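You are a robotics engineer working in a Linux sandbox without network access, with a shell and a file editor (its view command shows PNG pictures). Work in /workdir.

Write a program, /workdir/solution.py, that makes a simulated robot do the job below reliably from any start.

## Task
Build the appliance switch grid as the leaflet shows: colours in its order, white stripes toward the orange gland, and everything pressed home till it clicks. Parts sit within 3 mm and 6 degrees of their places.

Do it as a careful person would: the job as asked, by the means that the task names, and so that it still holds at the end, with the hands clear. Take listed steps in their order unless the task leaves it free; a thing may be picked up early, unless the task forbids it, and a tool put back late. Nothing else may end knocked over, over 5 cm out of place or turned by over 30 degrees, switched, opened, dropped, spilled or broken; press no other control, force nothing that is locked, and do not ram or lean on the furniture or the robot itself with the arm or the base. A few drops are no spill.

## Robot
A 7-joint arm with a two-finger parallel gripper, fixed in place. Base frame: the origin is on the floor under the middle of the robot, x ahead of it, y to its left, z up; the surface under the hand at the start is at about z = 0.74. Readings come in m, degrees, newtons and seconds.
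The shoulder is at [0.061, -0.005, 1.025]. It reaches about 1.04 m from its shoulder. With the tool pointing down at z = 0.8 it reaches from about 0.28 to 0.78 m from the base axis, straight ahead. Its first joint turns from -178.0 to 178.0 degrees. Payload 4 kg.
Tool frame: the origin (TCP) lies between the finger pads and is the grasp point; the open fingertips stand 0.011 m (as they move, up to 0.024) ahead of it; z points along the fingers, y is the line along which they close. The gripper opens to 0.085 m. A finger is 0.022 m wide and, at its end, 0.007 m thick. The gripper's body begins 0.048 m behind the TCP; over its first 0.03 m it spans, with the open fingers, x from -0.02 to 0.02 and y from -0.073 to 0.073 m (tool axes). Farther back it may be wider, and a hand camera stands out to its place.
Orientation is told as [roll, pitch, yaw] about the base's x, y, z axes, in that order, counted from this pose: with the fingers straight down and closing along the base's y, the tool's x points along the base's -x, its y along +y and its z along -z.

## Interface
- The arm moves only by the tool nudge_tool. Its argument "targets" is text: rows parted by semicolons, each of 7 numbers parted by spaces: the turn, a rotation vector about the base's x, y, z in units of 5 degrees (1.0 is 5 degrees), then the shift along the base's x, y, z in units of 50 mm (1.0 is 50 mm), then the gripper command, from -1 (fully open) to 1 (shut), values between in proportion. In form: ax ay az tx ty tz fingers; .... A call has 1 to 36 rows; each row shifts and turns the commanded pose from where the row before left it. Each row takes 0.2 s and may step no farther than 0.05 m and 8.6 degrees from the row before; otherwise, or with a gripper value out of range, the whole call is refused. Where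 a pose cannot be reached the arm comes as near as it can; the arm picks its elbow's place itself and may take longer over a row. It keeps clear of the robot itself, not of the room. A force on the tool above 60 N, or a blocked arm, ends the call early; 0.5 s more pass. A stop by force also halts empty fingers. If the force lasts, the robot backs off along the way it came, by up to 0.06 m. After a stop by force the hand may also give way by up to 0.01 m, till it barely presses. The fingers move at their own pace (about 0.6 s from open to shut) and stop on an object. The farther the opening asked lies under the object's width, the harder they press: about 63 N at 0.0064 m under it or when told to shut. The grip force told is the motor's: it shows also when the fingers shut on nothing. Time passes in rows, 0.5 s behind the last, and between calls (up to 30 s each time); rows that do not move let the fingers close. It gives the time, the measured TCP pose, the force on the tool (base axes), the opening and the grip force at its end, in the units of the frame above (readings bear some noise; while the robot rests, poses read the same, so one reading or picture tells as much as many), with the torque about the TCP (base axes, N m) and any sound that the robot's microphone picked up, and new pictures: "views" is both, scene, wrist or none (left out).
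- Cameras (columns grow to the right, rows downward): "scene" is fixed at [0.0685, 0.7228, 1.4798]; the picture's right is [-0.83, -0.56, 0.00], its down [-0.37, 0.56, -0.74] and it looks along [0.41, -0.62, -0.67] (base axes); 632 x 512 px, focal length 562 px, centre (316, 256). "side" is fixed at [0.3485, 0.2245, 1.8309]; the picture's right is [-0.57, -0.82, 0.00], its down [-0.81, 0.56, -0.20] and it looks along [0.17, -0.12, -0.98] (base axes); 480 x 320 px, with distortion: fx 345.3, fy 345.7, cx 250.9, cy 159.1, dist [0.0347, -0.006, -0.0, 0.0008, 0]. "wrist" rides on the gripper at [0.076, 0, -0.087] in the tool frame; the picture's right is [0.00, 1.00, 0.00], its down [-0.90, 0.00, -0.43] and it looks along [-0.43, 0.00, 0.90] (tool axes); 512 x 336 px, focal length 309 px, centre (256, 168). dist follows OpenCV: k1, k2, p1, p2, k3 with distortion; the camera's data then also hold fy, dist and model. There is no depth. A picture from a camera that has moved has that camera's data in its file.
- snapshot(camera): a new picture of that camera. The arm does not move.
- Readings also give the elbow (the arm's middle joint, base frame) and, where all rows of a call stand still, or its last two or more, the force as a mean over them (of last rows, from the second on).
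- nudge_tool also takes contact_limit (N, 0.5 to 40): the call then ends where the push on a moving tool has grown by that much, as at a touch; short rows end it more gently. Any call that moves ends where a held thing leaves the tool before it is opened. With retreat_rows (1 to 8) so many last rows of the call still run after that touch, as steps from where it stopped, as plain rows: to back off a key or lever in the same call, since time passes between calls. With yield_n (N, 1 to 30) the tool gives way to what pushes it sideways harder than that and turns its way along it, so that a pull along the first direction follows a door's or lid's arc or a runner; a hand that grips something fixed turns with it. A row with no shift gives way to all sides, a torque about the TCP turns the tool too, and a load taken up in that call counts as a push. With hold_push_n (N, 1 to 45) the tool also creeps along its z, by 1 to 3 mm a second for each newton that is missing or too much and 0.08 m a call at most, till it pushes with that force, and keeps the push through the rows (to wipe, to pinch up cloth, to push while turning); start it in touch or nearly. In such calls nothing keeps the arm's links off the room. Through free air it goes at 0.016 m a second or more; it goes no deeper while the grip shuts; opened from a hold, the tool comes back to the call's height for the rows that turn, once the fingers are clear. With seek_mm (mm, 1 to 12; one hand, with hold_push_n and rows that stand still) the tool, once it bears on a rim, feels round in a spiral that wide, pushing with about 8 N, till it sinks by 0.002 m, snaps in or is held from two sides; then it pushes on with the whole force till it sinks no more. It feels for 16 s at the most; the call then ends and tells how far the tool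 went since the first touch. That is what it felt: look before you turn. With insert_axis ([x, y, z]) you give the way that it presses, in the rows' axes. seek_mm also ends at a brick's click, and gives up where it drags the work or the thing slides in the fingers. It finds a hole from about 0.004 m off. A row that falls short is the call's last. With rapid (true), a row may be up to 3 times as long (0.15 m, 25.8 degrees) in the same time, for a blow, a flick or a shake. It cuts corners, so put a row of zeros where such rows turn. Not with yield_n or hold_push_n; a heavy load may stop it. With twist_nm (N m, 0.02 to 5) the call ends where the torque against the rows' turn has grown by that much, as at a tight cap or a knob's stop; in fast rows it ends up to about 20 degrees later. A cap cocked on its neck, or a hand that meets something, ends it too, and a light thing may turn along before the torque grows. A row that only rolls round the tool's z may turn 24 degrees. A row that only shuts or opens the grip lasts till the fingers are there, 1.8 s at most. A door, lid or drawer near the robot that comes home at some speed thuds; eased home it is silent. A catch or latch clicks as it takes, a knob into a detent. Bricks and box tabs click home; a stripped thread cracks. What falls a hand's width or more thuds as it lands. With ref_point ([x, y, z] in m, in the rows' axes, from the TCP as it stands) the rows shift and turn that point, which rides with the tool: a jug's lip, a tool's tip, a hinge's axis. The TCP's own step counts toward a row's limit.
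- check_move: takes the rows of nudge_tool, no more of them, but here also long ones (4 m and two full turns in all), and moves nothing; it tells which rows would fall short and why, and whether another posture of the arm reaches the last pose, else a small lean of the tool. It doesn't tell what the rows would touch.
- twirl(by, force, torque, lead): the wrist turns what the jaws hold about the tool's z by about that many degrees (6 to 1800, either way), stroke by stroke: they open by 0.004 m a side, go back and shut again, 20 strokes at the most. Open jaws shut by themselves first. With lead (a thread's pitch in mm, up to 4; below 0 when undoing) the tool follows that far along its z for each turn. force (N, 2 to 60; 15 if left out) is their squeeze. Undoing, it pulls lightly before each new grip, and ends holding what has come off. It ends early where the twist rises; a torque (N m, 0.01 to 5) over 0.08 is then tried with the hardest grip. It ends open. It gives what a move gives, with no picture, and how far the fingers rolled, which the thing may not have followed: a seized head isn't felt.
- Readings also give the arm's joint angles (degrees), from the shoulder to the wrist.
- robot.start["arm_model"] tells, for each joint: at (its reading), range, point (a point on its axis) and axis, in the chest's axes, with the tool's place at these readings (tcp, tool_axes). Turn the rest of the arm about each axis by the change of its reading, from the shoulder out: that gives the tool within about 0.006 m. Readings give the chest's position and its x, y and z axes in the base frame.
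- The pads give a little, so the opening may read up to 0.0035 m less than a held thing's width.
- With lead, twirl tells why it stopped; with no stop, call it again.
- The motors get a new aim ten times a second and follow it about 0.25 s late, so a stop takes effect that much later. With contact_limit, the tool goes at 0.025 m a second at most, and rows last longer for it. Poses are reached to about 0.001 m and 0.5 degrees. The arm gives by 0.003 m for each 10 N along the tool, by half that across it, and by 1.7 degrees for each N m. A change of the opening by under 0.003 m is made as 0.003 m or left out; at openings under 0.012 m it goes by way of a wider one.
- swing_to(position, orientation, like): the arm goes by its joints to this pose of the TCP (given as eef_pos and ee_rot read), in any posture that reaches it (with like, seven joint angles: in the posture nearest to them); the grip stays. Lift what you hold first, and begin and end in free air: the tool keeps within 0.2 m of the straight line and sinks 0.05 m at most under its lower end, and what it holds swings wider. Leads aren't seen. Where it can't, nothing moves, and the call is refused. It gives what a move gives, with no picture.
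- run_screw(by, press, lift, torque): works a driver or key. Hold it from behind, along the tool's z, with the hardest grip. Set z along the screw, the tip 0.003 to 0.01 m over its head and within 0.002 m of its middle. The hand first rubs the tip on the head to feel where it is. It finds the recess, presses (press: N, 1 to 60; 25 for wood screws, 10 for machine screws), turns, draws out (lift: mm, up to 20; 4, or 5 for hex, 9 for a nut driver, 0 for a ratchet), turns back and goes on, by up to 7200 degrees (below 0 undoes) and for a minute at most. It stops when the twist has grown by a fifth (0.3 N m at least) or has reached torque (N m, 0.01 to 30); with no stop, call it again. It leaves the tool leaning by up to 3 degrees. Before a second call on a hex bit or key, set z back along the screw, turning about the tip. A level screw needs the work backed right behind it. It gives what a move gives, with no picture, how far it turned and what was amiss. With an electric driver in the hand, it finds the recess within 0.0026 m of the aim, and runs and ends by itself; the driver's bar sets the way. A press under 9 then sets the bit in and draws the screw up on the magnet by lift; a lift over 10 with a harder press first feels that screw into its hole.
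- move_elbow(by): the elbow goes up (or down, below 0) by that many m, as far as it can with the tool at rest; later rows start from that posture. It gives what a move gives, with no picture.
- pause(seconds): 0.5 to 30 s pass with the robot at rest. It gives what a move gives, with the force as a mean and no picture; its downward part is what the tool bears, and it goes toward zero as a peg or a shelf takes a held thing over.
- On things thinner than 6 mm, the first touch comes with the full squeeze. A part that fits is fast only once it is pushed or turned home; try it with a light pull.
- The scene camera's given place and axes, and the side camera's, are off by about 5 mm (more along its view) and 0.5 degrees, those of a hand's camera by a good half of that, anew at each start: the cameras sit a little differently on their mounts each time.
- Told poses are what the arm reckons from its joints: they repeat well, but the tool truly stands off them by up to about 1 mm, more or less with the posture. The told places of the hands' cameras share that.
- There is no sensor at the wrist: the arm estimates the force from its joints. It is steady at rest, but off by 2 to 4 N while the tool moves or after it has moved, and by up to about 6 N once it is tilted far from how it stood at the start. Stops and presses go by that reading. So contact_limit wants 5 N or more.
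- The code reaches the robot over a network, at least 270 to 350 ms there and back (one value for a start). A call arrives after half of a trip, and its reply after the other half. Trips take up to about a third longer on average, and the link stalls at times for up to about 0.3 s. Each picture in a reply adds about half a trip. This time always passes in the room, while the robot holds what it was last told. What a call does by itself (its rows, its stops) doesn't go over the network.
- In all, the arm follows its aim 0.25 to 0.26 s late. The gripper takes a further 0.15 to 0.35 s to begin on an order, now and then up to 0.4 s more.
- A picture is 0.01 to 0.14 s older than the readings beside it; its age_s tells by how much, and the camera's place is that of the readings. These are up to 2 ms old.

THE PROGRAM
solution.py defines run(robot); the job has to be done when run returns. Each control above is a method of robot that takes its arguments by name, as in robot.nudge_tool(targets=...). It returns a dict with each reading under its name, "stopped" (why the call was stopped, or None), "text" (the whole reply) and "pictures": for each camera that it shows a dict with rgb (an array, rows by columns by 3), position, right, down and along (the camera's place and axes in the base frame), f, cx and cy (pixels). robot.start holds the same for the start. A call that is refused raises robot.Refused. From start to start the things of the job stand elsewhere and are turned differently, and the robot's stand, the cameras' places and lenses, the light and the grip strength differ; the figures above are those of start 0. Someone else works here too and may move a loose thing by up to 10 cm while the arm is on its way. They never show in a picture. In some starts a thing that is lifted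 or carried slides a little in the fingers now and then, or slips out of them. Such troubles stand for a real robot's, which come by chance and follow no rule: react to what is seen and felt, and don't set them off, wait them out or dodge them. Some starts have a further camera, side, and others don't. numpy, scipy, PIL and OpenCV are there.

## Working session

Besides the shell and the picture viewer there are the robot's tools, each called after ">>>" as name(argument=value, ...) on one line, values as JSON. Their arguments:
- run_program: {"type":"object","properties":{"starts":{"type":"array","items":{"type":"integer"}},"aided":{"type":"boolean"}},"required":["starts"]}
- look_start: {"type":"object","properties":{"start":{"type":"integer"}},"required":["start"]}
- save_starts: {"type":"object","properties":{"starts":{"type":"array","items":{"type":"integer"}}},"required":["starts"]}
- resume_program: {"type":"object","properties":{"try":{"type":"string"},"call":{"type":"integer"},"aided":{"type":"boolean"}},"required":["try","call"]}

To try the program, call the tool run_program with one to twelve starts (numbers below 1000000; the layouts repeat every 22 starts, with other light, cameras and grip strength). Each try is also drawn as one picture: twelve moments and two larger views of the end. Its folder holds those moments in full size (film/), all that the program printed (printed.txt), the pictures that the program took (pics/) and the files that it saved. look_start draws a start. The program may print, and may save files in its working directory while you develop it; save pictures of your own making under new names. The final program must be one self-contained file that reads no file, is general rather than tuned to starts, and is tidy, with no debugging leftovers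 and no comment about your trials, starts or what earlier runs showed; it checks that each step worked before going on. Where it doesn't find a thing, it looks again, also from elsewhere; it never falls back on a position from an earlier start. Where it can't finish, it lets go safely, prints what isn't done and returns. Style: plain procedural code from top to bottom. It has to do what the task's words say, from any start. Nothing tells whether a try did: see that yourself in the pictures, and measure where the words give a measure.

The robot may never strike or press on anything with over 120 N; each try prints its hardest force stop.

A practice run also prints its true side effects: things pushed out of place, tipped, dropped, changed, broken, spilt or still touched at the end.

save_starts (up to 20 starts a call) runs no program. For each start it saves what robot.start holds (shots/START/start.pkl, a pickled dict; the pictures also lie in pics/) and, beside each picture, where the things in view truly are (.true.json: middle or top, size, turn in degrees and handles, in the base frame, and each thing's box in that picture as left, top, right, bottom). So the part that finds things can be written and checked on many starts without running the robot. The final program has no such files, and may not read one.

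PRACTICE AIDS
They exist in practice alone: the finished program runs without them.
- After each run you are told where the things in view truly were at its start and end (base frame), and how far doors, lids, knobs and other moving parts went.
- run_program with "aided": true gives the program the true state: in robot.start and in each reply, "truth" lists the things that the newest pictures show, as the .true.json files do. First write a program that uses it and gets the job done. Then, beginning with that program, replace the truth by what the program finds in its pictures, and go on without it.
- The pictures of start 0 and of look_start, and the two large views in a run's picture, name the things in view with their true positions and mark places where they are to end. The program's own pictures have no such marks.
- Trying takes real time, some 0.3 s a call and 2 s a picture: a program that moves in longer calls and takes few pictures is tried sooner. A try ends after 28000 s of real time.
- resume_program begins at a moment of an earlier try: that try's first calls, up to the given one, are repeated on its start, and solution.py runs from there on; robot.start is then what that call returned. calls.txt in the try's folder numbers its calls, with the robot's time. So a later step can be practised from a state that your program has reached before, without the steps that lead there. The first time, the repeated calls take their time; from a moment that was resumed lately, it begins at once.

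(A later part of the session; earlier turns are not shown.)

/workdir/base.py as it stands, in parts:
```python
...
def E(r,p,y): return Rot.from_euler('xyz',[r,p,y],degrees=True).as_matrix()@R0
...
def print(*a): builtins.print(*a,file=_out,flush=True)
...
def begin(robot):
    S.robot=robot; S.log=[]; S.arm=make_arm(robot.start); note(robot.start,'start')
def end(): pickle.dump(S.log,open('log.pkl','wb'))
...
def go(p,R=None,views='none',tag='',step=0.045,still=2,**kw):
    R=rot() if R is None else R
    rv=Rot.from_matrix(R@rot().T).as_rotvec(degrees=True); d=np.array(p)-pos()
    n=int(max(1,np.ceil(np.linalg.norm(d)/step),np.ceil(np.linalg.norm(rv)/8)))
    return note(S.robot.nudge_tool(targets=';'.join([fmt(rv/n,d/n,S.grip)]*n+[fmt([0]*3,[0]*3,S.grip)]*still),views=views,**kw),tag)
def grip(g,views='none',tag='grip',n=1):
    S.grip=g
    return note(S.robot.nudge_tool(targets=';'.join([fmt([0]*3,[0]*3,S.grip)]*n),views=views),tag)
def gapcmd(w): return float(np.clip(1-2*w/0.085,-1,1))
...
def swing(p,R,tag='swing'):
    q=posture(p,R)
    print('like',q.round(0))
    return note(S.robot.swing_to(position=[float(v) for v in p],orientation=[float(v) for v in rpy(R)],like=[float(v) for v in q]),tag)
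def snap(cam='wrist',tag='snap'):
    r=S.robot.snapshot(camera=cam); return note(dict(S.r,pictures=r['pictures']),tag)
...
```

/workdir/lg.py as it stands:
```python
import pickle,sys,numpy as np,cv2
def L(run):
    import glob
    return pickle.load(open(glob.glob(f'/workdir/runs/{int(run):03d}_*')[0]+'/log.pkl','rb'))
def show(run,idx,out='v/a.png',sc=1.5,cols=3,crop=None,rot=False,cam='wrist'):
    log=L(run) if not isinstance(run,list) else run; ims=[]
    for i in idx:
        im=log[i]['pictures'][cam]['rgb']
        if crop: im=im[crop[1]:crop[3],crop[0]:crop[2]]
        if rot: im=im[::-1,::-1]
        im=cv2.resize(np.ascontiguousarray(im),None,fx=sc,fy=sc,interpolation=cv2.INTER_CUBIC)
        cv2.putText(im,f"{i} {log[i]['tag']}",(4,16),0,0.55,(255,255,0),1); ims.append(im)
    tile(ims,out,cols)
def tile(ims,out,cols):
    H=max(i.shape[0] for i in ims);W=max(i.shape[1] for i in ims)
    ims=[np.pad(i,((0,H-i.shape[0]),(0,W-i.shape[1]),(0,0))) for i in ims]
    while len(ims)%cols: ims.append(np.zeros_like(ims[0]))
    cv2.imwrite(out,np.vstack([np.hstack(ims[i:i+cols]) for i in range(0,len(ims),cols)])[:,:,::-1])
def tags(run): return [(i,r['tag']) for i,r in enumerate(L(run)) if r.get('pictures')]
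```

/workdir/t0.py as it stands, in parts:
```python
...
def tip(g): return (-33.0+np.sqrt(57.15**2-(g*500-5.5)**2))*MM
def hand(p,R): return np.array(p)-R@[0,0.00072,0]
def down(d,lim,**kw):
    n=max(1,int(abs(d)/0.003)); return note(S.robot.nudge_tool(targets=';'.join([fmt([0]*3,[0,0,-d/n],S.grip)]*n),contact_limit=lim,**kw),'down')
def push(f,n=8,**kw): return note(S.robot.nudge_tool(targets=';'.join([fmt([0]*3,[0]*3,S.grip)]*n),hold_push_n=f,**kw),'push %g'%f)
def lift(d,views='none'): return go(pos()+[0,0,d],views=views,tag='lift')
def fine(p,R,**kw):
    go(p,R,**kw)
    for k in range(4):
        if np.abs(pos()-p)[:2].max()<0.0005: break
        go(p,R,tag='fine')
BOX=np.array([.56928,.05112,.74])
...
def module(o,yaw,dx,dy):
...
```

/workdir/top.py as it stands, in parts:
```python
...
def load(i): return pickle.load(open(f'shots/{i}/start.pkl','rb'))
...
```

```bash
cd /workdir; cat base.py t0.py e4.py; python3 -c "
from lg import *
t=tags(9);print(t)
show(9,[i for i,_ in t],'v/a.png',1.0,3)
"; ls shots/0 shots/0/pics; python3 -c "
import json;d=json.load(open('/workdir/shots/0/pics/'+[f for f in __import__('os').listdir('/workdir/shots/0/pics') if 'scene.true' in f][0]));print(json.dumps(d)[:3000])"
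```

```text
import numpy as np
from scipy.spatial.transform import Rotation as Rot
R0=np.diag([-1.,1,-1])
def rotv(v): return Rot.from_rotvec(v).as_matrix()
def E(r,p,y): return Rot.from_euler('xyz',[r,p,y],degrees=True).as_matrix()@R0
def rpy(R): return Rot.from_matrix(R@R0).as_euler('xyz',degrees=True)
def make_arm(start):
    m=start['arm_model']; A=np.array(start['chest axes']).T; c=np.array(start['chest position'])
    ax=np.array(m['axis'])@A.T; ax/=np.linalg.norm(ax,axis=1)[:,None]
    return dict(at=np.array(m['at']),range=np.array(m['range']),point=np.array(m['point'])@A.T+c,axis=ax,tcp=A@m['tcp']+c,R=Rot.from_matrix(A@np.array(m['tool_axes']).T).as_matrix())
def fk(a,q):
    R=np.eye(3);t=np.zeros(3);P=[];W=[]
    Rs=Rot.from_rotvec(a['axis']*np.radians(q-a['at'])[:,None]).as_matrix()
    for i in range(7):
        P.append(R@a['point'][i]+t);W.append(R@a['axis'][i])
        t=t+R@(a['point'][i]-Rs[i]@a['point'][i]);R=R@Rs[i]
    return R@a['tcp']+t,R@a['R'],np.array(P),np.array(W)
def ik(a,p,R,q,j3=0.):
    q=np.array(q,float); q[2]=j3; free=[0,1,3,4,5,6]
    for _ in range(60):
        t,Q,P,W=fk(a,q)
        e=np.r_[p-t,0.3*Rot.from_matrix(R@Q.T).as_rotvec()]
        if np.abs(e).max()<2e-4: break
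        J=np.vstack([np.cross(W,t-P).T,0.3*W.T])[:,free]
        d=np.degrees(J.T@np.linalg.solve(J@J.T+1e-4*np.eye(6),e))
        q[free]+=d*min(1,25/np.abs(d).max())
    q=(q+180)%360-180
    return q,np.abs(e).max()
import pickle,time,builtins
_out=open('out.txt','w')
def print(*a): builtins.print(*a,file=_out,flush=True)
from types import SimpleNamespace
S=SimpleNamespace(log=[],grip=-1.)
np.set_printoptions(precision=4,suppress=True,linewidth=200)
def pos(): return np.array(S.r['eef_pos'])
def rot(): return E(*S.r['ee_rot'])
def note(r,tag=''):
    S.r=r; S.log.append(dict(r,tag=tag))
    extra=[l for l in r['text'].split('\n') if l.split(':')[0] not in ('clock','eef_pos','ee_rot','wrist_force','mean force','ft_torque','finger_gap','finger_force','joint angles','elbow','chest position','chest axes',"joints allow a turn about the tool's z of")]
    print(len(S.log)-1,tag,r['clock'],r['eef_pos'],r['ee_rot'],'F',r.get('mean force',r['wrist_force']),'gap',r['finger_gap'],r['finger_force'],'q',r['joint angles'],r['stopped'] or '',extra or '')
    return r
def begin(robot):
    S.robot=robot; S.log=[]; S.arm=make_arm(robot.start); note(robot.start,'start')
def end(): pickle.dump(S.log,open('log.pkl','wb'))
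def fmt(rv,d,g): return ' '.join('%.5f'%v for v in list(np.array(rv)/5)+list(np.array(d)/0.05)+[g])
def go(p,R=None,views='none',tag='',step=0.045,still=2,**kw):
    R=rot() if R is None else R
    rv=Rot.from_matrix(R@rot().T).as_rotvec(degrees=True); d=np.array(p)-pos()
    n=int(max(1,np.ceil(np.linalg.norm(d)/step),np.ceil(np.linalg.norm(rv)/8)))
    return note(S.robot.nudge_tool(targets=';'.join([fmt(rv/n,d/n,S.grip)]*n+[fmt([0]*3,[0]*3,S.grip)]*still),views=views,**kw),tag)
def grip(g,views='none',tag='grip',n=1):
    S.grip=g
    return note(S.robot.nudge_tool(targets=';'.join([fmt([0]*3,[0]*3,S.grip)]*n),views=views),tag)
def gapcmd(w): return float(np.clip(1-2*w/0.085,-1,1))
def posture(p,R):
    best=None
    for j3 in (0,20,-20,40,-40,60,-60):
      for q0 in ([0,30,0,90,0,60,0],[0,30,0,90,60,60,120],[0,30,0,90,-60,60,-120]):
        q,e=ik(S.arm,np.array(p),R,q0,j3)
        m=np.minimum(q-S.arm['range'][:,0],S.arm['range'][:,1]-q).min()
        c=e*1e5+abs(j3)*0.2+max(0,15-m)*3+abs(q[4])*0.02
        if best is None or c<best[0]: best=c,q
    return best[1]
def swing(p,R,tag='swing'):
    q=posture(p,R)
    print('like',q.round(0))
    return note(S.robot.swing_to(position=[float(v) for v in p],orientation=[float(v) for v in rpy(R)],like=[float(v) for v in q]),tag)
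def snap(cam='wrist',tag='snap'):
    r=S.robot.snapshot(camera=cam); return note(dict(S.r,pictures=r['pictures']),tag)
CAM_P=np.array([0.0765,0,-0.0865]); CAM_A=np.array([-0.4305,0,0.9026])
def aim(target,dist,R):
    return np.array(target)-R@(CAM_P+dist*CAM_A)
def tool(az,tilt,yaw):
    "tool with yaw, leaned by tilt so that its z points toward azimuth az"
    a=np.radians(az); return rotv(np.radians(tilt)*np.array([np.sin(a),-np.cos(a),0]))@E(0,0,yaw)
MM=1e-3
def tip(g): return (-33.0+np.sqrt(57.15**2-(g*500-5.5)**2))*MM
def hand(p,R): return np.array(p)-R@[0,0.00072,0]
def down(d,lim,**kw):
    n=max(1,int(abs(d)/0.003)); return note(S.robot.nudge_tool(targets=';'.join([fmt([0]*3,[0,0,-d/n],S.grip)]*n),contact_limit=lim,**kw),'down')
def push(f,n=8,**kw): return note(S.robot.nudge_tool(targets=';'.join([fmt([0]*3,[0]*3,S.grip)]*n),hold_push_n=f,**kw),'push %g'%f)
def lift(d,views='none'): return go(pos()+[0,0,d],views=views,tag='lift')
def fine(p,R,**kw):
    go(p,R,**kw)
    for k in range(4):
        if np.abs(pos()-p)[:2].max()<0.0005: break
        go(p,R,tag='fine')
BOX=np.array([.56928,.05112,.74])
def ry(d): return rotv([0,np.radians(d),0])
def rz(d): return rotv([0,0,np.radians(d)])
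def frames():
    for c,yaw,dx in (([.39676,.1012],-55.4,.03),([.325,.327],-64,-.03)):
        R=E(0,0,yaw-90); z=.7407+.0015+tip(.061)
        swing(hand(c+[.90],R),R); grip(gapcmd(.072)); go(hand(c+[.79],R),R,'wrist'); fine(hand(c+[z],R),R); grip(1,'wrist'); lift(.09,'wrist')
        R=E(0,0,180); go(hand(BOX+[dx,0,.11],R),R); fine(hand(BOX+[dx,0,.046+.0015+tip(.061)+.013],R),R); snap()
        down(.016,8); push(15); push(30); push(45,views='wrist'); grip(gapcmd(.072)); lift(.06,'wrist'); lift(.05)
def module(o,yaw,dx,dy):
    o=np.array(o); M=rz(yaw)@ry(-85); a=np.radians(40)
    u=np.array([np.cos(a),0,np.sin(a)]); x=np.array([-np.sin(a),0,np.cos(a)]); G=np.c_[x,np.cross(-u,x),-u]; g=np.array([-5,0,11.6])*MM+u*tip(.026)
    R=M@G; p=hand(o+M@g,R)
    swing(p+[0,0,.12],R); grip(gapcmd(.04)); go(p+M@u*.035,R,'wrist'); fine(p,R); grip(1,'wrist'); lift(.07,'wrist')
    M=rz(yaw); R=M@G; o=np.array([o[0],o[1],.7407+.024]); p=hand(o+M@g,R)
    go(p+[0,0,.07],R,'wrist'); go(p+[0,0,.004],R); down(.008,5); grip(gapcmd(.04),'wrist'); go(pos()+M@u*.04,R,'wrist'); lift(.06)
    R=E(0,0,yaw); p=hand(o+[0,0,.004+tip(.026)],R); go(p+[0,0,.1],R); go(p+[0,0,.03],R,'wrist'); fine(p,R); grip(1,'wrist'); lift(.12,'wrist')
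    R=E(0,0,180); go(pos(),R); R=E(0,0,270); p=hand(BOX+[dx,dy,.056+.004+tip(.026)],R)
    go(p+[0,0,.06],R); fine(p+[0,0,.028],R); snap(); down(.032,8); push(15); push(30); push(45,views='wrist'); grip(gapcmd(.036)); lift(.04,'wrist'); lift(.08)
def run(robot):
    begin(robot)
    try:
        frames()
        module([.53039,-.20627,.75304],156.5,.03,-.042)
        module([.60087,-.25008,.7535],88.8,-.03,-.042)
    finally: end()
[(0, 'start'), (3, ''), (6, ''), (8, ''), (10, ''), (12, ''), (15, ''), (18, '')]
shots/0:
pics
start.pkl

shots/0/pics:
000_scene.json
000_scene.png
000_scene.true.json
000_side.json
000_side.png
000_side.true.json
000_wrist.json
000_wrist.png
000_wrist.true.json
{"time_s": 0.0, "things": [{"name": "brown fuse", "centre": [0.67, -0.182, 0.753], "size": [0.006, 0.006, 0.025], "yaw": -90.0, "tilt": 0, "foot_top_z": [0.74, 0.765]}, {"name": "brown fuse", "centre": [0.67, -0.272, 0.753], "size": [0.006, 0.006, 0.025], "yaw": -90.0, "tilt": 0, "foot_top_z": [0.74, 0.765]}, {"name": "black fuse", "centre": [0.67, -0.137, 0.753], "size": [0.006, 0.006, 0.025], "yaw": -90.0, "tilt": 0, "foot_top_z": [0.74, 0.765]}, {"name": "red fuse", "centre": [0.67, -0.227, 0.753], "size": [0.006, 0.006, 0.025], "yaw": -90.0, "tilt": 0, "foot_top_z": [0.74, 0.765]}, {"name": "grid frame", "centre": [0.398, 0.1, 0.745], "size": [0.132, 0.054, 0.01], "yaw": -55.0, "tilt": 0, "foot_top_z": [0.74, 0.75], "box": [337, 267, 372, 324]}, {"name": "grid frame", "centre": [0.326, 0.326, 0.745], "size": [0.132, 0.054, 0.01], "yaw": -64.0, "tilt": 0, "foot_top_z": [0.74, 0.75], "box": [292, 365, 340, 448]}, {"name": "washer switch", "centre": [0.317, -0.106, 0.752], "size": [0.026, 0.05, 0.041], "yaw": 86.0, "tilt": 85, "foot_top_z": [0.738, 0.767], "box": [429, 234, 457, 259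]}, {"name": "fridge switch", "centre": [0.602, -0.134, 0.752], "size": [0.026, 0.05, 0.041], "yaw": -165.0, "tilt": 85, "foot_top_z": [0.738, 0.767], "box": [320, 179, 341, 202]}, {"name": "hood switch", "centre": [0.354, -0.209, 0.752], "size": [0.026, 0.05, 0.041], "yaw": -38.0, "tilt": 85, "foot_top_z": [0.738, 0.767], "box": [434, 201, 460, 221]}, {"name": "hob switch", "centre": [0.528, -0.206, 0.752], "size": [0.026, 0.05, 0.041], "yaw": 156.0, "tilt": 85, "foot_top_z": [0.738, 0.767], "box": [364, 176, 388, 197]}, {"name": "fuse holder", "centre": [0.684, -0.062, 0.752], "size": [0.026, 0.05, 0.038], "yaw": -161.0, "tilt": 85, "foot_top_z": [0.738, 0.767], "box": [270, 182, 291, 204]}, {"name": "fuse holder", "centre": [0.693, 0.15, 0.752], "size": [0.026, 0.05, 0.038], "yaw": -43.0, "tilt": 85, "foot_top_z": [0.738, 0.767], "box": [198, 235, 225, 256]}, {"name": "fuse holder", "centre": [0.602, -0.246, 0.752], "size": [0.026, 0.05, 0.038], "yaw": 89.0, "tilt": 85, "foot_top_z": [0.738, 0.767], "box": [344, 157, 367, 177]}, {"name": "fuse holder", "centre": [0.47, -0.29, 0.752], "size": [0.026, 0.05, 0.038], "yaw": -99.0, "tilt": 85, "foot_top_z": [0.738, 0.767], "box": [404, 166, 428, 186]}, {"name": "fuse cap", "centre": [0.497, 0.221, 0.748], "size": [0.017, 0.017, 0.016], "yaw": 16.0, "tilt": 0, "foot_top_z": [0.74, 0.755], "box": [264, 306, 274, 319]}, {"name": "fuse cap", "centre": [0.466, 0.274, 0.748], "size": [0.017, 0.017, 0.016], "yaw": -8.0, "tilt": 0, "foot_top_z": [0.74, 0.755], "box": [259, 333, 270, 347]}]}
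```

View /workdir/v/a.png

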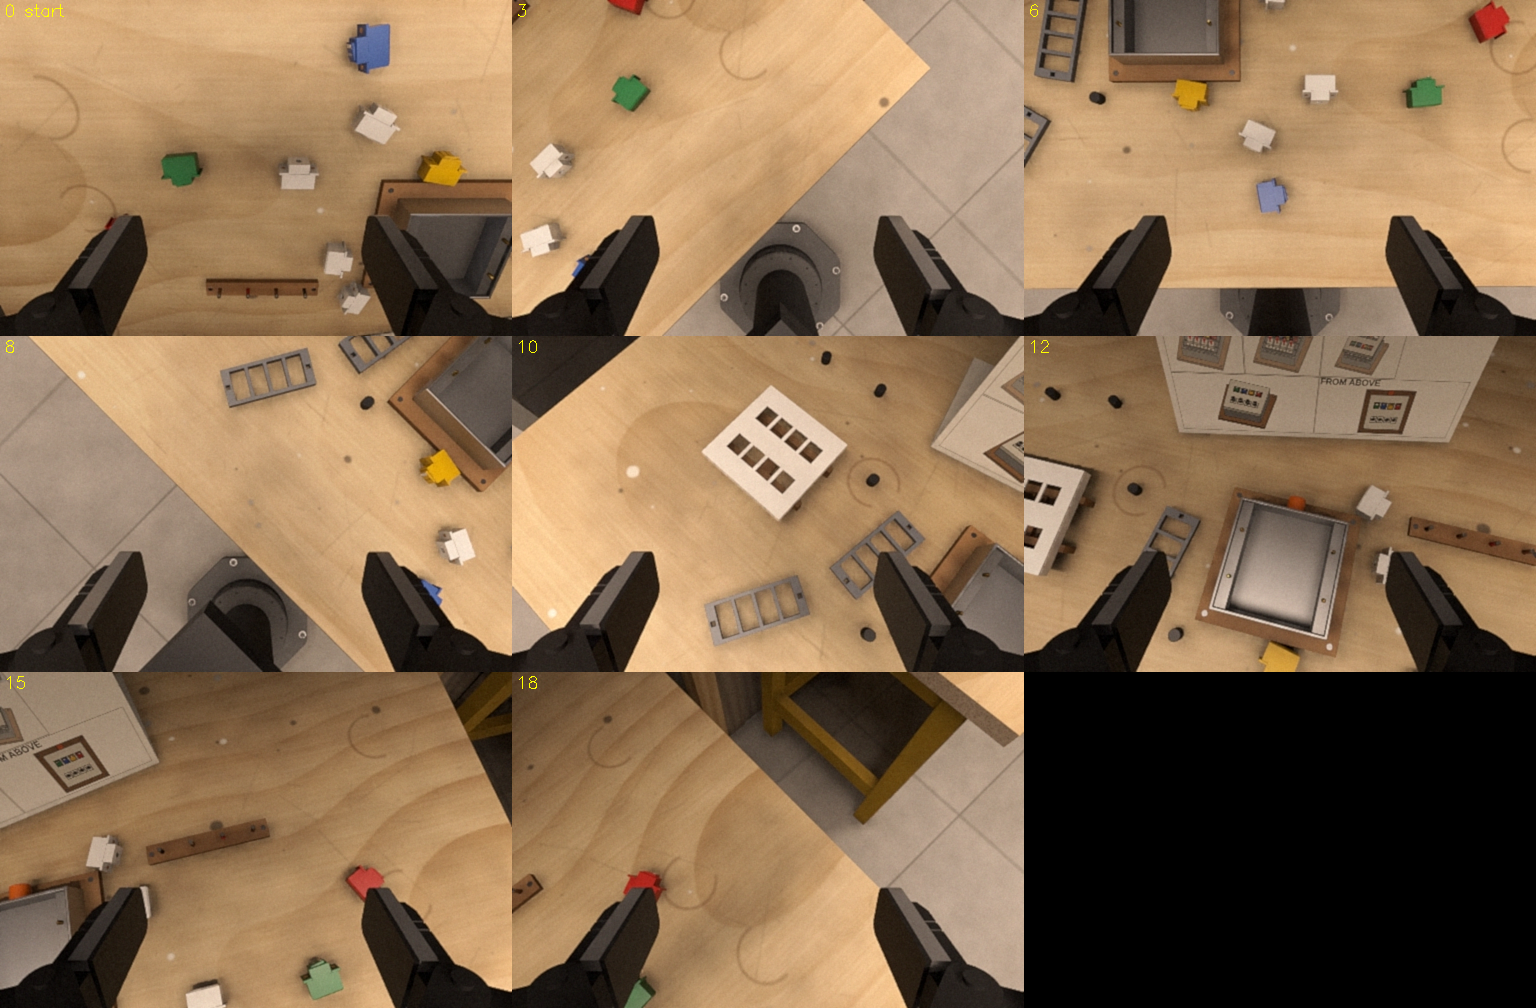

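View /workdir/start0/pics/000_scene.png

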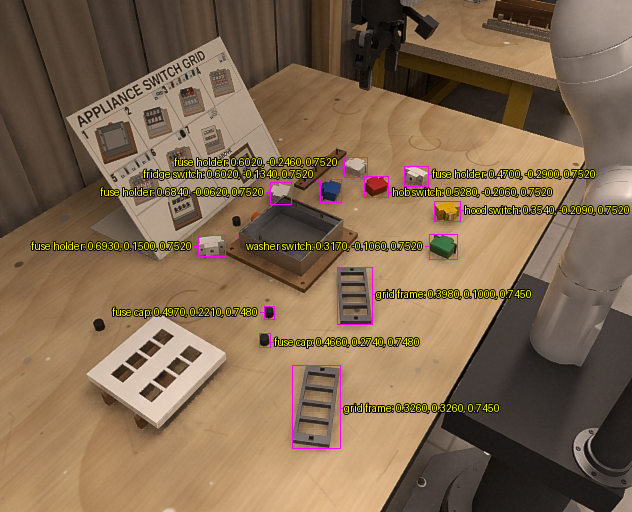

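```bash
cd /workdir; tail -5 runs/008_start0/calls.txt; cut -c1-200 runs/008_start0/out.txt | tail -30; ls runs/008_start0; tail -30 runs/008_start0/printed.txt | cut -c1-300
```

```text
29 62.6 s nudge_tool
30 65.1 s nudge_tool
31 67.6 s nudge_tool
32 69.2 s nudge_tool
33 71.0 s nudge_tool
6 lift 18.0 [0.396, 0.1017, 0.8501] [-0.4, 0.0, -145.4] F [0.29, 1.23, 0.26] gap 0.0612 62.2 q [15.4, 23.0, -1.2, 120.4, 0.2, 36.6, 17.9]  
7  20.4 [0.6003, 0.0513, 0.8503] [0.0, -0.1, 179.9] F [0.79, 0.42, 0.14] gap 0.0612 61.9 q [11.1, 42.3, 10.2, 82.2, -8.2, 56.3, 0.9]  
8  21.9 [0.5987, 0.0524, 0.8192] [0.0, -0.1, 179.9] F [-0.17, 0.57, 0.27] gap 0.0612 62.3 q [11.0, 44.7, 9.7, 84.1, -8.6, 52.0, 1.2]  
9 fine 23.3 [0.5995, 0.0516, 0.819] [0.0, -0.1, 179.9] F [-0.31, 0.31, 1.21] gap 0.0612 62.1 q [10.9, 44.7, 9.7, 84.0, -8.6, 52.1, 1.2]  
10 snap 23.3 [0.5995, 0.0516, 0.819] [0.0, -0.1, 179.9] F [-0.31, 0.31, 1.21] gap 0.0612 62.1 q [10.9, 44.7, 9.7, 84.0, -8.6, 52.1, 1.2]  
11 down 26.0 [0.6002, 0.0509, 0.8084] [-0.3, 0.1, 179.9] F [-0.8, 0.2, 1.6] gap 0.0612 62.1 q [10.5, 45.6, 9.3, 84.5, -8.9, 50.5, 1.7] stopped in row 5: the force on the tool changed by as much as was
12 push 15 28.5 [0.6004, 0.0509, 0.8083] [-0.2, 0.2, -179.7] F [-3.32, -1.12, 13.42] gap 0.0612 62.5 q [10.5, 45.6, 9.2, 84.6, -8.8, 50.3, 1.9]  
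13 push 30 30.9 [0.5995, 0.0507, 0.8073] [-0.1, 0.5, -179.8] F [-9.98, -2.38, 27.88] gap 0.0612 62.9 q [10.6, 45.6, 9.3, 85.0, -8.7, 49.7, 1.8]  ['heard: snap']
14 push 45 33.4 [0.6004, 0.0505, 0.8048] [0.1, 0.7, -179.8] F [-14.87, -2.33, 42.7] gap 0.0612 63.5 q [10.7, 45.8, 9.4, 85.1, -8.6, 49.2, 1.5]  
15 grip 35.8 [0.6003, 0.0505, 0.8048] [0.1, 0.7, -179.8] F [-0.32, 0.72, 1.63] gap 0.0724 0.0 q [10.7, 45.6, 9.3, 85.3, -8.6, 49.1, 1.5]  
16 lift 37.5 [0.5997, 0.0515, 0.8395] [0.0, 0.0, -179.8] F [0.05, 1.27, 1.45] gap 0.0724 0.0 q [10.8, 43.0, 9.6, 83.0, -8.0, 54.6, 1.0]  
17 lift 39.3 [0.5999, 0.0518, 0.8892] [0.0, 0.0, -179.8] F [-0.5, 0.32, 0.69] gap 0.0724 0.0 q [11.0, 39.4, 9.9, 79.7, -7.2, 61.5, 0.3]  
like [ 51.  25.   0. 104.  -0.  51. -25.]
18 swing 42.2 [0.324, 0.3276, 0.9001] [0.2, 0.2, -154.1] F [0.7, 0.8, -0.4] gap 0.0724 0.1 q [51.4, 24.7, 0.3, 104.2, 0.3, 51.0, -25.4]  
19 grip 43.2 [0.3244, 0.3275, 0.9001] [0.2, 0.1, -154.1] F [0.76, 0.63, -0.45] gap 0.0724 0.0 q [51.2, 24.7, 0.2, 104.2, 0.2, 51.1, -25.2]  
20  45.1 [0.3246, 0.3271, 0.7896] [-0.2, -0.2, -154.1] F [0.84, 1.96, 0.13] gap 0.0724 0.0 q [50.5, 36.5, -0.3, 110.5, -0.1, 33.1, -24.7]  
21  46.7 [0.3249, 0.3276, 0.761] [0.2, 0.1, -153.6] F [-0.48, 1.3, 0.66] gap 0.0724 0.0 q [51.1, 40.1, 0.1, 111.3, 0.3, 28.6, -24.9]  
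22 grip 48.9 [0.325, 0.3277, 0.7613] [0.2, 0.1, -153.6] F [-0.33, 0.83, 1.85] gap 0.0612 62.5 q [51.2, 40.1, 0.2, 111.3, 0.3, 28.6, -25.0]  
23 lift 50.7 [0.3247, 0.3277, 0.8512] [0.2, 0.1, -153.6] F [0.42, 0.92, 0.96] gap 0.0612 62.9 q [51.0, 29.6, -0.1, 107.6, 0.4, 42.9, -25.0]  
24  53.7 [0.5391, 0.0519, 0.8503] [-0.1, 0.0, 179.8] F [0.65, -0.2, -0.53] gap 0.0612 62.8 q [10.4, 35.6, 6.8, 95.7, -5.3, 49.0, -1.6]  
25  55.2 [0.5392, 0.0521, 0.8185] [-0.1, 0.0, 179.8] F [0.21, 0.54, -0.75] gap 0.0612 62.4 q [10.1, 38.6, 6.4, 97.3, -5.8, 44.4, -1.2]  
26 snap 55.2 [0.5392, 0.0521, 0.8185] [-0.1, 0.0, 179.8] F [0.21, 0.54, -0.75] gap 0.0612 62.4 q [10.1, 38.6, 6.4, 97.3, -5.8, 44.4, -1.2]  
27 down 57.7 [0.5399, 0.051, 0.8088] [0.1, 0.1, 179.8] F [0.4, -1.2, 0.7] gap 0.0612 62.4 q [10.0, 39.6, 6.3, 97.7, -5.8, 43.0, -1.1] stopped in row 5: the force on the tool changed by as much as was 
28 push 15 60.1 [0.5403, 0.051, 0.8086] [0.1, 0.1, 179.8] F [-3.16, -1.6, 13.66] gap 0.0612 62.5 q [10.1, 39.7, 6.3, 97.6, -5.7, 42.9, -1.2]  
29 push 30 62.6 [0.5404, 0.0508, 0.8083] [0.1, 0.2, -180.0] F [-7.98, -2.35, 28.75] gap 0.0612 62.8 q [10.0, 39.7, 6.3, 97.6, -5.7, 42.8, -1.0]  
30 push 45 65.1 [0.5405, 0.0506, 0.8049] [0.0, 0.6, 179.8] F [-10.57, -3.61, 42.23] gap 0.0612 62.7 q [9.9, 40.0, 6.2, 98.1, -5.8, 41.7, -1.1]  ['heard: snap']
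31 grip 67.6 [0.5404, 0.0506, 0.8048] [0.1, 0.6, 179.8] F [0.7, 0.88, 0.9] gap 0.0724 0.1 q [9.9, 39.8, 6.2, 98.3, -5.8, 41.6, -1.1]  
32 lift 69.2 [0.5396, 0.0525, 0.8419] [-0.1, -0.1, 179.8] F [0.7, 0.76, 0.11] gap 0.0724 0.1 q [10.2, 36.5, 6.5, 96.0, -5.3, 47.9, -1.7]  
33 lift 71.0 [0.5398, 0.052, 0.8917] [-0.1, -0.1, 179.8] F [-0.47, 0.46, 0.34] gap 0.0724 0.0 q [10.5, 32.2, 6.9, 92.7, -4.5, 55.4, -2.3]  
like [-26.  74. -20.  17.  17. 124.  -4.]
calls.txt
film
film.png
log.pkl
out.txt
pics
printed.txt
solution.py
Traceback (most recent call last):
  File "solution.py", line 111, in run
    module([.53039,-.20627,.75304],156.5,.03,-.042)
    ~~~~~~^^^^^^^^^^^^^^^^^^^^^^^^^^^^^^^^^^^^^^^^^
  File "solution.py", line 101, in module
    swing(p+[0,0,.12],R); grip(gapcmd(.04)); go(p+M@u*.035,R,'wrist'); fine(p,R); grip(1,'wrist'); lift(.07,'wrist')
    ~~~~~^^^^^^^^^^^^^^^
  File "solution.py", line 67, in swing
    return note(S.robot.swing_to(position=[float(v) for v in p],orientation=[float(v) for v in rpy(R)],like=[float(v) for v in q]),tag)
                ~~~~~~~~~~~~~~~~^^^^^^^^^^^^^^^^^^^^^^^^^^^^^^^^^^^^^^^^^^^^^^^^^^^^^^^^^^^^^^^^^^^^^^^^^^^^^^^^^^^^^^^^^^^^^^^^^^
Refused: it found no way there; nothing moved
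```

```bash
cd /workdir; python3 -c "
from lg import *
ims=[]
for s in range(20):
    im=cv2.imread(f'shots/{s}/pics/000_wrist.png')[:,:,::-1]
    im=cv2.resize(im,None,fx=.78,fy=.78,interpolation=cv2.INTER_AREA); cv2.putText(im,str(s),(4,16),0,0.55,(255,255,0),1); ims.append(im)
tile(ims,'v/a.png',4)
"
```

```text
(no output)
```

View /workdir/v/a.png

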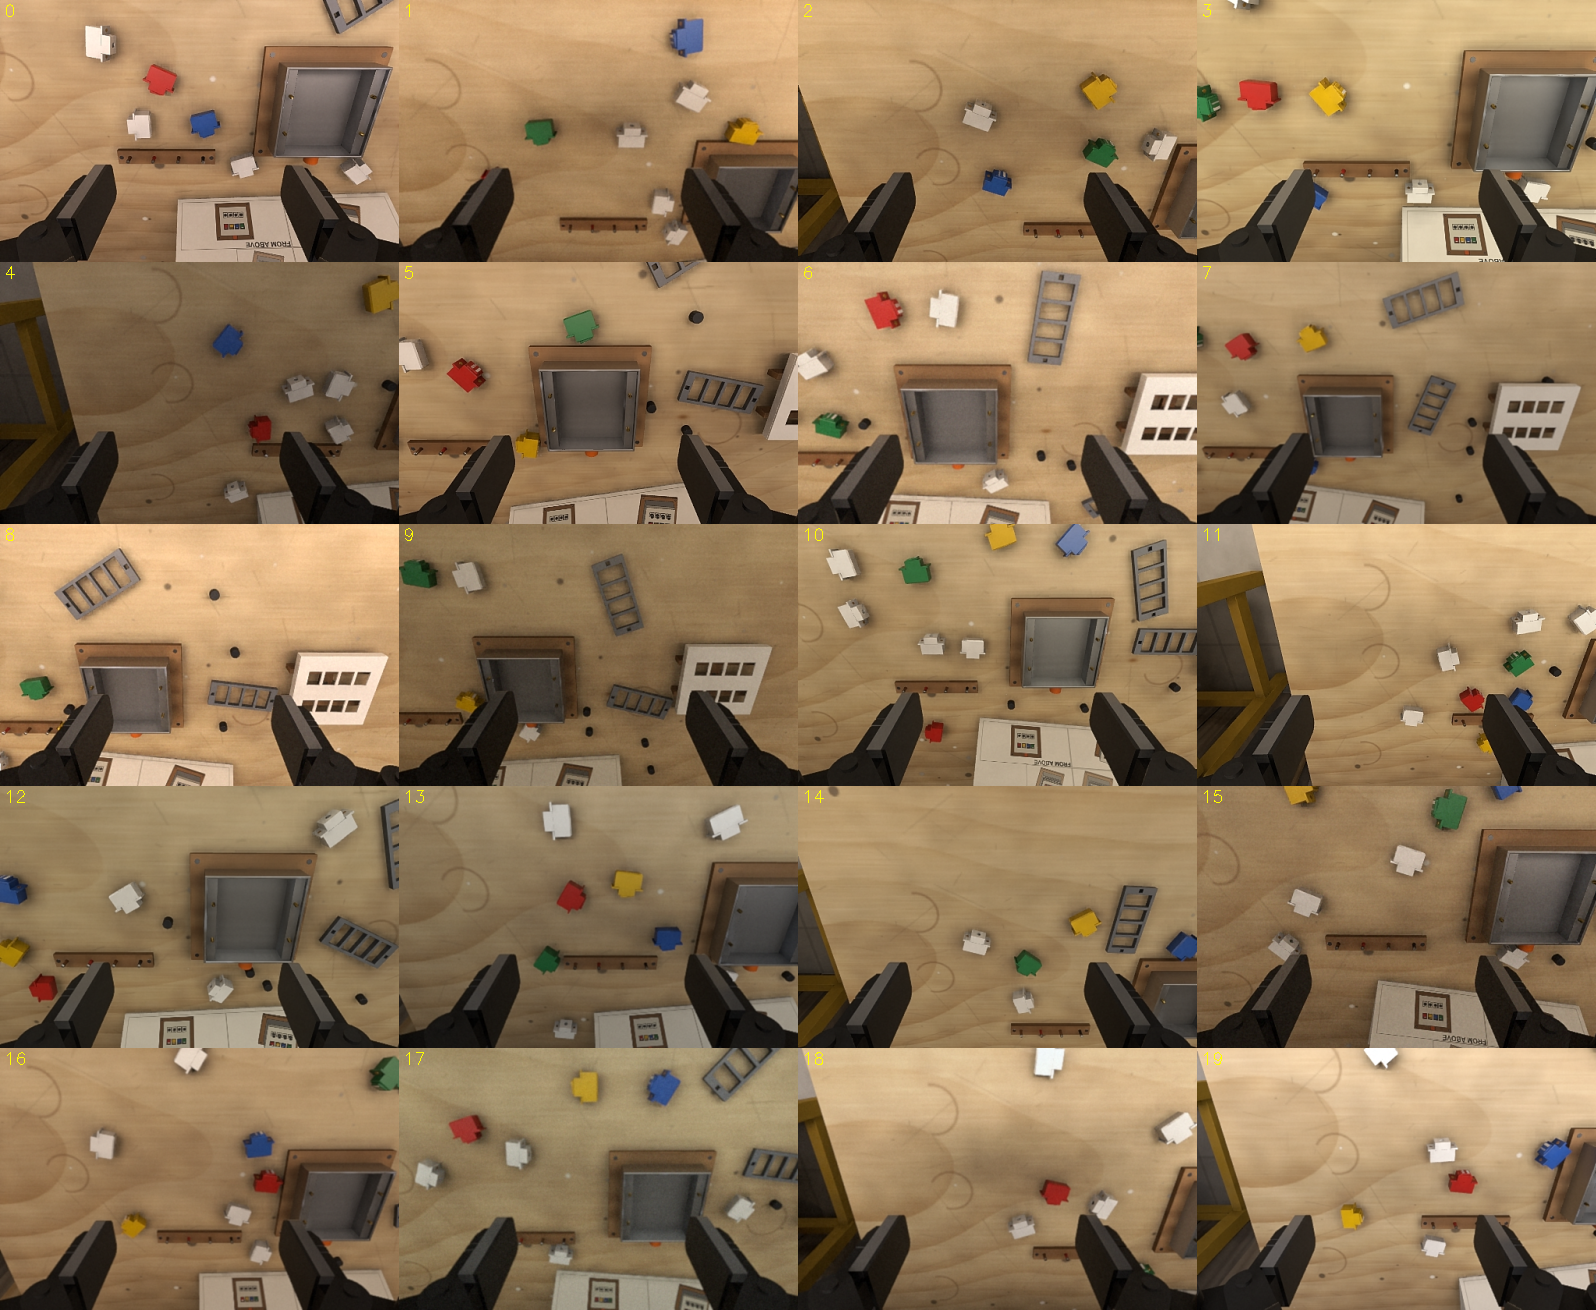

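```bash
cd /workdir; cat > e5.py <<'EOF'
def upright(o,yaw,dx,dy):
    module(o,yaw,dx,dy)
def fuse(f,dx,dy):
    R=E(0,0,180); g=.0062; z=.7407+.0253-.009+tip(g); p=hand([f[0],f[1],z],R)
    swing(p+[0,0,.1],R); grip(gapcmd(.02)); go(p+[0,0,.03],R,'wrist'); fine(p,R); grip(1,'wrist'); lift(.03); lift(.07,'wrist')
    R=E(0,0,180); p=hand(BOX+[dx,dy,.0695+.0163+tip(g)+.004],R)
    go(p+[0,0,.03],R); fine(p,R); snap(); down(.019,6,views='wrist'); push(10); grip(gapcmd(.02),'wrist'); lift(.04,'wrist')
    grip(1); p=hand(BOX+[dx,dy,.0695+.012+tip(0)],R); fine(p,R); down(.014,6); push(10); push(20); push(30); push(45); lift(.04,'wrist'); grip(-1,'wrist')
def run(robot):
    begin(robot)
    try:
        module([.60087,-.25008,.7535],88.8,-.03,-.042)
    finally: end()
EOF
cat base.py t0.py e5.py > solution.py
```

```text
(no output)
```

>>> resume_program(try="008_start0", call=33)

```text
start 0: the program ran to its end; ended at 132 s after 30 calls; force stops 0; side effects: none; picture: runs/010_start0/film.png
truly, at the start (base frame, m): brown fuse middle [0.67, -0.182, 0.753], turned -90.0 degrees; brown fuse middle [0.67, -0.272, 0.753], turned -90.0 degrees; black fuse middle [0.67, -0.137, 0.753], turned -90.0 degrees; red fuse middle [0.67, -0.227, 0.753], turned -90.0 degrees; grid frame middle [0.398, 0.1, 0.745], turned -55.0 degrees; grid frame middle [0.326, 0.326, 0.745], turned -64.0 degrees; washer switch middle [0.317, -0.106, 0.752], turned 86.0 degrees; fridge switch middle [0.602, -0.134, 0.752], turned -165.0 degrees; hood switch middle [0.354, -0.209, 0.752], turned -38.0 degrees; hob switch middle [0.528, -0.206, 0.752], turned 156.0 degrees; fuse holder middle [0.684, -0.062, 0.752], turned -161.0 degrees; fuse holder middle [0.693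, 0.15, 0.752], turned -43.0 degrees; fuse holder middle [0.602, -0.246, 0.752], turned 89.0 degrees; fuse holder middle [0.47, -0.29, 0.752], turned -99.0 degrees; fuse cap middle [0.497, 0.221, 0.748], turned 16.0 degrees; fuse cap middle [0.466, 0.274, 0.748], turned -8.0 degrees
truly, at the end (base frame, m): black fuse middle [0.67, -0.137, 0.753], turned -90.0 degrees; grid frame middle [0.6, 0.05, 0.791], turned -90.0 degrees; grid frame middle [0.54, 0.05, 0.791], turned -90.0 degrees; washer switch middle [0.317, -0.106, 0.752], turned 86.0 degrees; fridge switch middle [0.602, -0.134, 0.752], turned -165.0 degrees; hood switch middle [0.354, -0.209, 0.752], turned -38.0 degrees; hob switch middle [0.528, -0.206, 0.752], turned 156.0 degrees; fuse holder middle [0.684, -0.062, 0.752], turned -161.0 degrees; fuse holder middle [0.693, 0.15, 0.752], turned -43.0 degrees; fuse holder middle [0.54, 0.008, 0.791], turned -90.0 degrees; fuse holder middle [0.47, -0.29, 0.752], turned -99.0 degrees; fuse cap middle [0.497, 0.221, 0.748], turned 16.0 degrees; fuse cap middle [0.466, 0.274, 0.748], turned -8.0 degrees; fuse cap middle [0.705, 0.06, 0.748], turned 138.0 degrees; fuse cap middle [0.718, 0.406, 0.748], turned -116.0 degrees; cover plate middle [0.555, 0.422, 0.773], turned -90.0 degrees
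```

```bash
cd /workdir; cut -c1-220 runs/010_start0/out.txt; python3 -c "
from lg import *
t=tags(10);print(t)
show(10,[i for i,_ in t][-12:],'v/a.png',1.0,3)"
```

```text
0 start 71.0 [0.5396, 0.0518, 0.8918] [-0.1, -0.1, 179.8] F [-0.47, 0.46, 0.34] gap 0.0724 0.1 q [10.5, 32.2, 6.9, 92.7, -4.5, 55.4, -2.3]  
like [-44.  70. -20.  28. -11. 103. -58.]
1 swing 74.9 [0.6006, -0.2755, 0.8887] [0.1, -35.0, 88.9] F [1.3, 0.7, 1.0] gap 0.0724 0.1 q [-43.8, 69.4, -17.7, 28.0, -12.4, 103.6, -57.5]  
2 grip 76.4 [0.6008, -0.2754, 0.889] [0.1, -35.0, 88.9] F [1.33, 0.88, 0.61] gap 0.0405 0.2 q [-43.8, 69.4, -17.7, 28.0, -12.4, 103.6, -57.5]  
3  78.2 [0.6008, -0.2956, 0.7972] [0.2, -35.0, 88.5] F [0.21, 0.53, 0.31] gap 0.0405 0.0 q [-44.5, 77.6, -16.2, 25.9, -11.7, 98.8, -53.2]  
4  80.0 [0.6014, -0.2763, 0.7692] [-0.4, -35.2, 89.3] F [1.4, 1.24, -0.91] gap 0.0405 0.0 q [-44.4, 76.8, -16.5, 33.6, -11.9, 91.9, -51.6]  
5 fine 81.4 [0.6008, -0.2755, 0.7684] [0.1, -34.9, 88.5] F [0.86, 0.67, 0.16] gap 0.0405 0.0 q [-44.3, 76.4, -16.2, 34.4, -11.8, 91.3, -52.2]  
6 grip 82.8 [0.6008, -0.2756, 0.7685] [0.1, -34.9, 88.5] F [1.01, 0.58, 0.4] gap 0.026 62.4 q [-44.3, 76.4, -16.2, 34.4, -11.8, 91.3, -52.2]  
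7 lift 84.8 [0.601, -0.2756, 0.8394] [0.1, -34.9, 88.5] F [0.21, 1.18, -0.47] gap 0.026 62.7 q [-44.1, 71.4, -16.4, 32.6, -12.8, 97.4, -55.0]  
8  88.3 [0.6024, -0.2368, 0.8612] [0.3, 50.0, 89.1] F [-0.76, -0.56, -0.33] gap 0.026 62.8 q [14.8, 53.5, 26.5, 85.3, 38.6, 50.9, -116.0]  
9  90.2 [0.601, -0.2368, 0.7949] [-0.3, 50.3, 88.6] F [-0.51, -0.23, -0.65] gap 0.026 63.2 q [15.7, 60.9, 27.8, 85.9, 38.5, 45.2, -121.9]  
10 down 91.6 [0.6011, -0.2371, 0.7922] [-0.3, 50.3, 88.6] F [-1.3, 0.2, 1.2] gap 0.026 62.7 q [15.7, 61.2, 27.9, 85.9, 38.4, 45.0, -122.0] stopped in row 2: the force on the tool changed by as much as was asked; the comm
11 grip 93.0 [0.6011, -0.2372, 0.7922] [-0.3, 50.3, 88.6] F [-1.37, 0.11, 1.15] gap 0.0401 0.1 q [15.7, 61.2, 27.9, 85.9, 38.4, 45.0, -122.0]  
12  94.6 [0.6023, -0.207, 0.8178] [0.1, 49.9, 88.9] F [-1.12, 0.03, -0.49] gap 0.0401 0.0 q [18.1, 58.2, 26.9, 85.4, 36.8, 49.5, -120.3]  
13 lift 96.5 [0.6017, -0.2066, 0.878] [0.1, 49.8, 89.0] F [-1.53, -0.71, -0.39] gap 0.0401 0.1 q [18.3, 51.9, 27.2, 85.0, 36.4, 54.1, -115.3]  
14  99.1 [0.6019, -0.2498, 0.8928] [0.2, 0.2, 88.7] F [-0.61, 1.02, -0.58] gap 0.0401 0.1 q [-25.3, 46.3, -1.2, 64.9, 1.2, 68.9, -67.2]  
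15  100.7 [0.6016, -0.2499, 0.822] [0.0, 0.0, 88.7] F [-0.45, 0.26, -0.52] gap 0.0401 0.1 q [-26.2, 50.8, -2.6, 69.8, 2.3, 59.4, -67.9]  
16  102.3 [0.6011, -0.2497, 0.7925] [0.0, 0.0, 88.7] F [-0.3, 2.01, -0.36] gap 0.0401 0.0 q [-26.1, 53.0, -2.3, 71.1, 2.2, 55.8, -67.8]  
17 grip 103.8 [0.6011, -0.2497, 0.7925] [-0.1, 0.0, 88.7] F [-0.41, 2.65, 0.31] gap 0.026 62.8 q [-26.1, 53.0, -2.3, 71.1, 2.2, 55.9, -67.8]  
18 lift 105.8 [0.6013, -0.2505, 0.9131] [-0.1, 0.0, 88.7] F [-0.09, 1.28, 0.53] gap 0.026 62.4 q [-25.8, 45.1, -1.7, 63.3, 1.2, 71.5, -67.1]  
19  109.7 [0.6008, -0.2501, 0.9127] [0.2, -0.1, 179.9] F [-0.34, 1.53, 0.77] gap 0.026 62.5 q [-35.1, 47.2, -22.6, 62.9, 17.4, 73.0, 14.0]  
20  113.3 [0.5389, 0.0093, 0.8838] [-0.3, -0.2, -90.0] F [0.29, 1.26, -0.05] gap 0.026 63.2 q [-26.9, 41.5, -46.8, 92.5, 33.6, 61.2, 60.4]  
21  114.8 [0.5385, 0.0084, 0.8517] [0.1, 0.1, -89.6] F [0.46, 0.7, -0.92] gap 0.026 62.7 q [-26.3, 43.8, -45.0, 95.1, 35.9, 56.3, 59.1]  
22 fine 116.2 [0.5381, 0.0094, 0.8517] [0.1, 0.1, -90.1] F [-0.26, 1.03, -0.85] gap 0.026 62.9 q [-26.2, 43.7, -44.8, 95.2, 35.8, 56.2, 58.6]  
23 snap 116.2 [0.5381, 0.0094, 0.8517] [0.1, 0.1, -90.1] F [-0.26, 1.03, -0.85] gap 0.026 62.9 q [-26.2, 43.7, -44.8, 95.2, 35.8, 56.2, 58.6]  
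24 down 118.5 [0.5392, 0.009, 0.8472] [0.1, 0.0, -90.1] F [0.0, -0.1, 2.2] gap 0.026 63.1 q [-25.8, 44.1, -44.4, 95.3, 36.1, 55.7, 58.4] stopped in row 4: the force on the tool changed by as much as was asked; the comman
25 push 15 121.0 [0.5393, 0.0088, 0.847] [0.1, 0.0, -90.0] F [-1.88, -1.66, 13.62] gap 0.026 62.8 q [-25.8, 44.2, -44.3, 95.2, 36.1, 55.7, 58.5]  
26 push 30 123.4 [0.5398, 0.0082, 0.8246] [0.4, -0.4, -90.2] F [-3.12, -2.31, 18.54] gap 0.026 62.4 q [-24.6, 45.7, -42.3, 96.6, 38.0, 52.6, 56.7]  ['heard: snap']
27 push 45 125.8 [0.5399, 0.008, 0.8235] [0.6, -0.4, -90.1] F [-8.97, -3.75, 42.08] gap 0.026 62.9 q [-24.5, 45.8, -42.2, 96.7, 38.1, 52.2, 56.7]  
28 grip 128.3 [0.5399, 0.008, 0.8235] [0.5, -0.4, -90.2] F [0.88, 1.47, 1.33] gap 0.0359 0.1 q [-24.5, 45.7, -42.1, 96.8, 38.0, 52.2, 56.8]  
29 lift 129.8 [0.5389, 0.0094, 0.8418] [0.2, 0.0, -90.2] F [-0.54, 0.82, 0.38] gap 0.0359 0.1 q [-25.3, 44.3, -43.5, 95.7, 36.1, 54.7, 58.3]  
30 lift 131.6 [0.5387, 0.0096, 0.9218] [0.2, 0.0, -90.2] F [-0.06, 1.52, 1.49] gap 0.0359 0.0 q [-27.5, 38.1, -47.5, 89.9, 30.1, 65.2, 63.2]  
[(3, ''), (6, 'grip'), (7, 'lift'), (8, ''), (11, 'grip'), (12, ''), (15, ''), (17, 'grip'), (18, 'lift'), (23, 'snap'), (27, 'push 45'), (29, 'lift')]
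```

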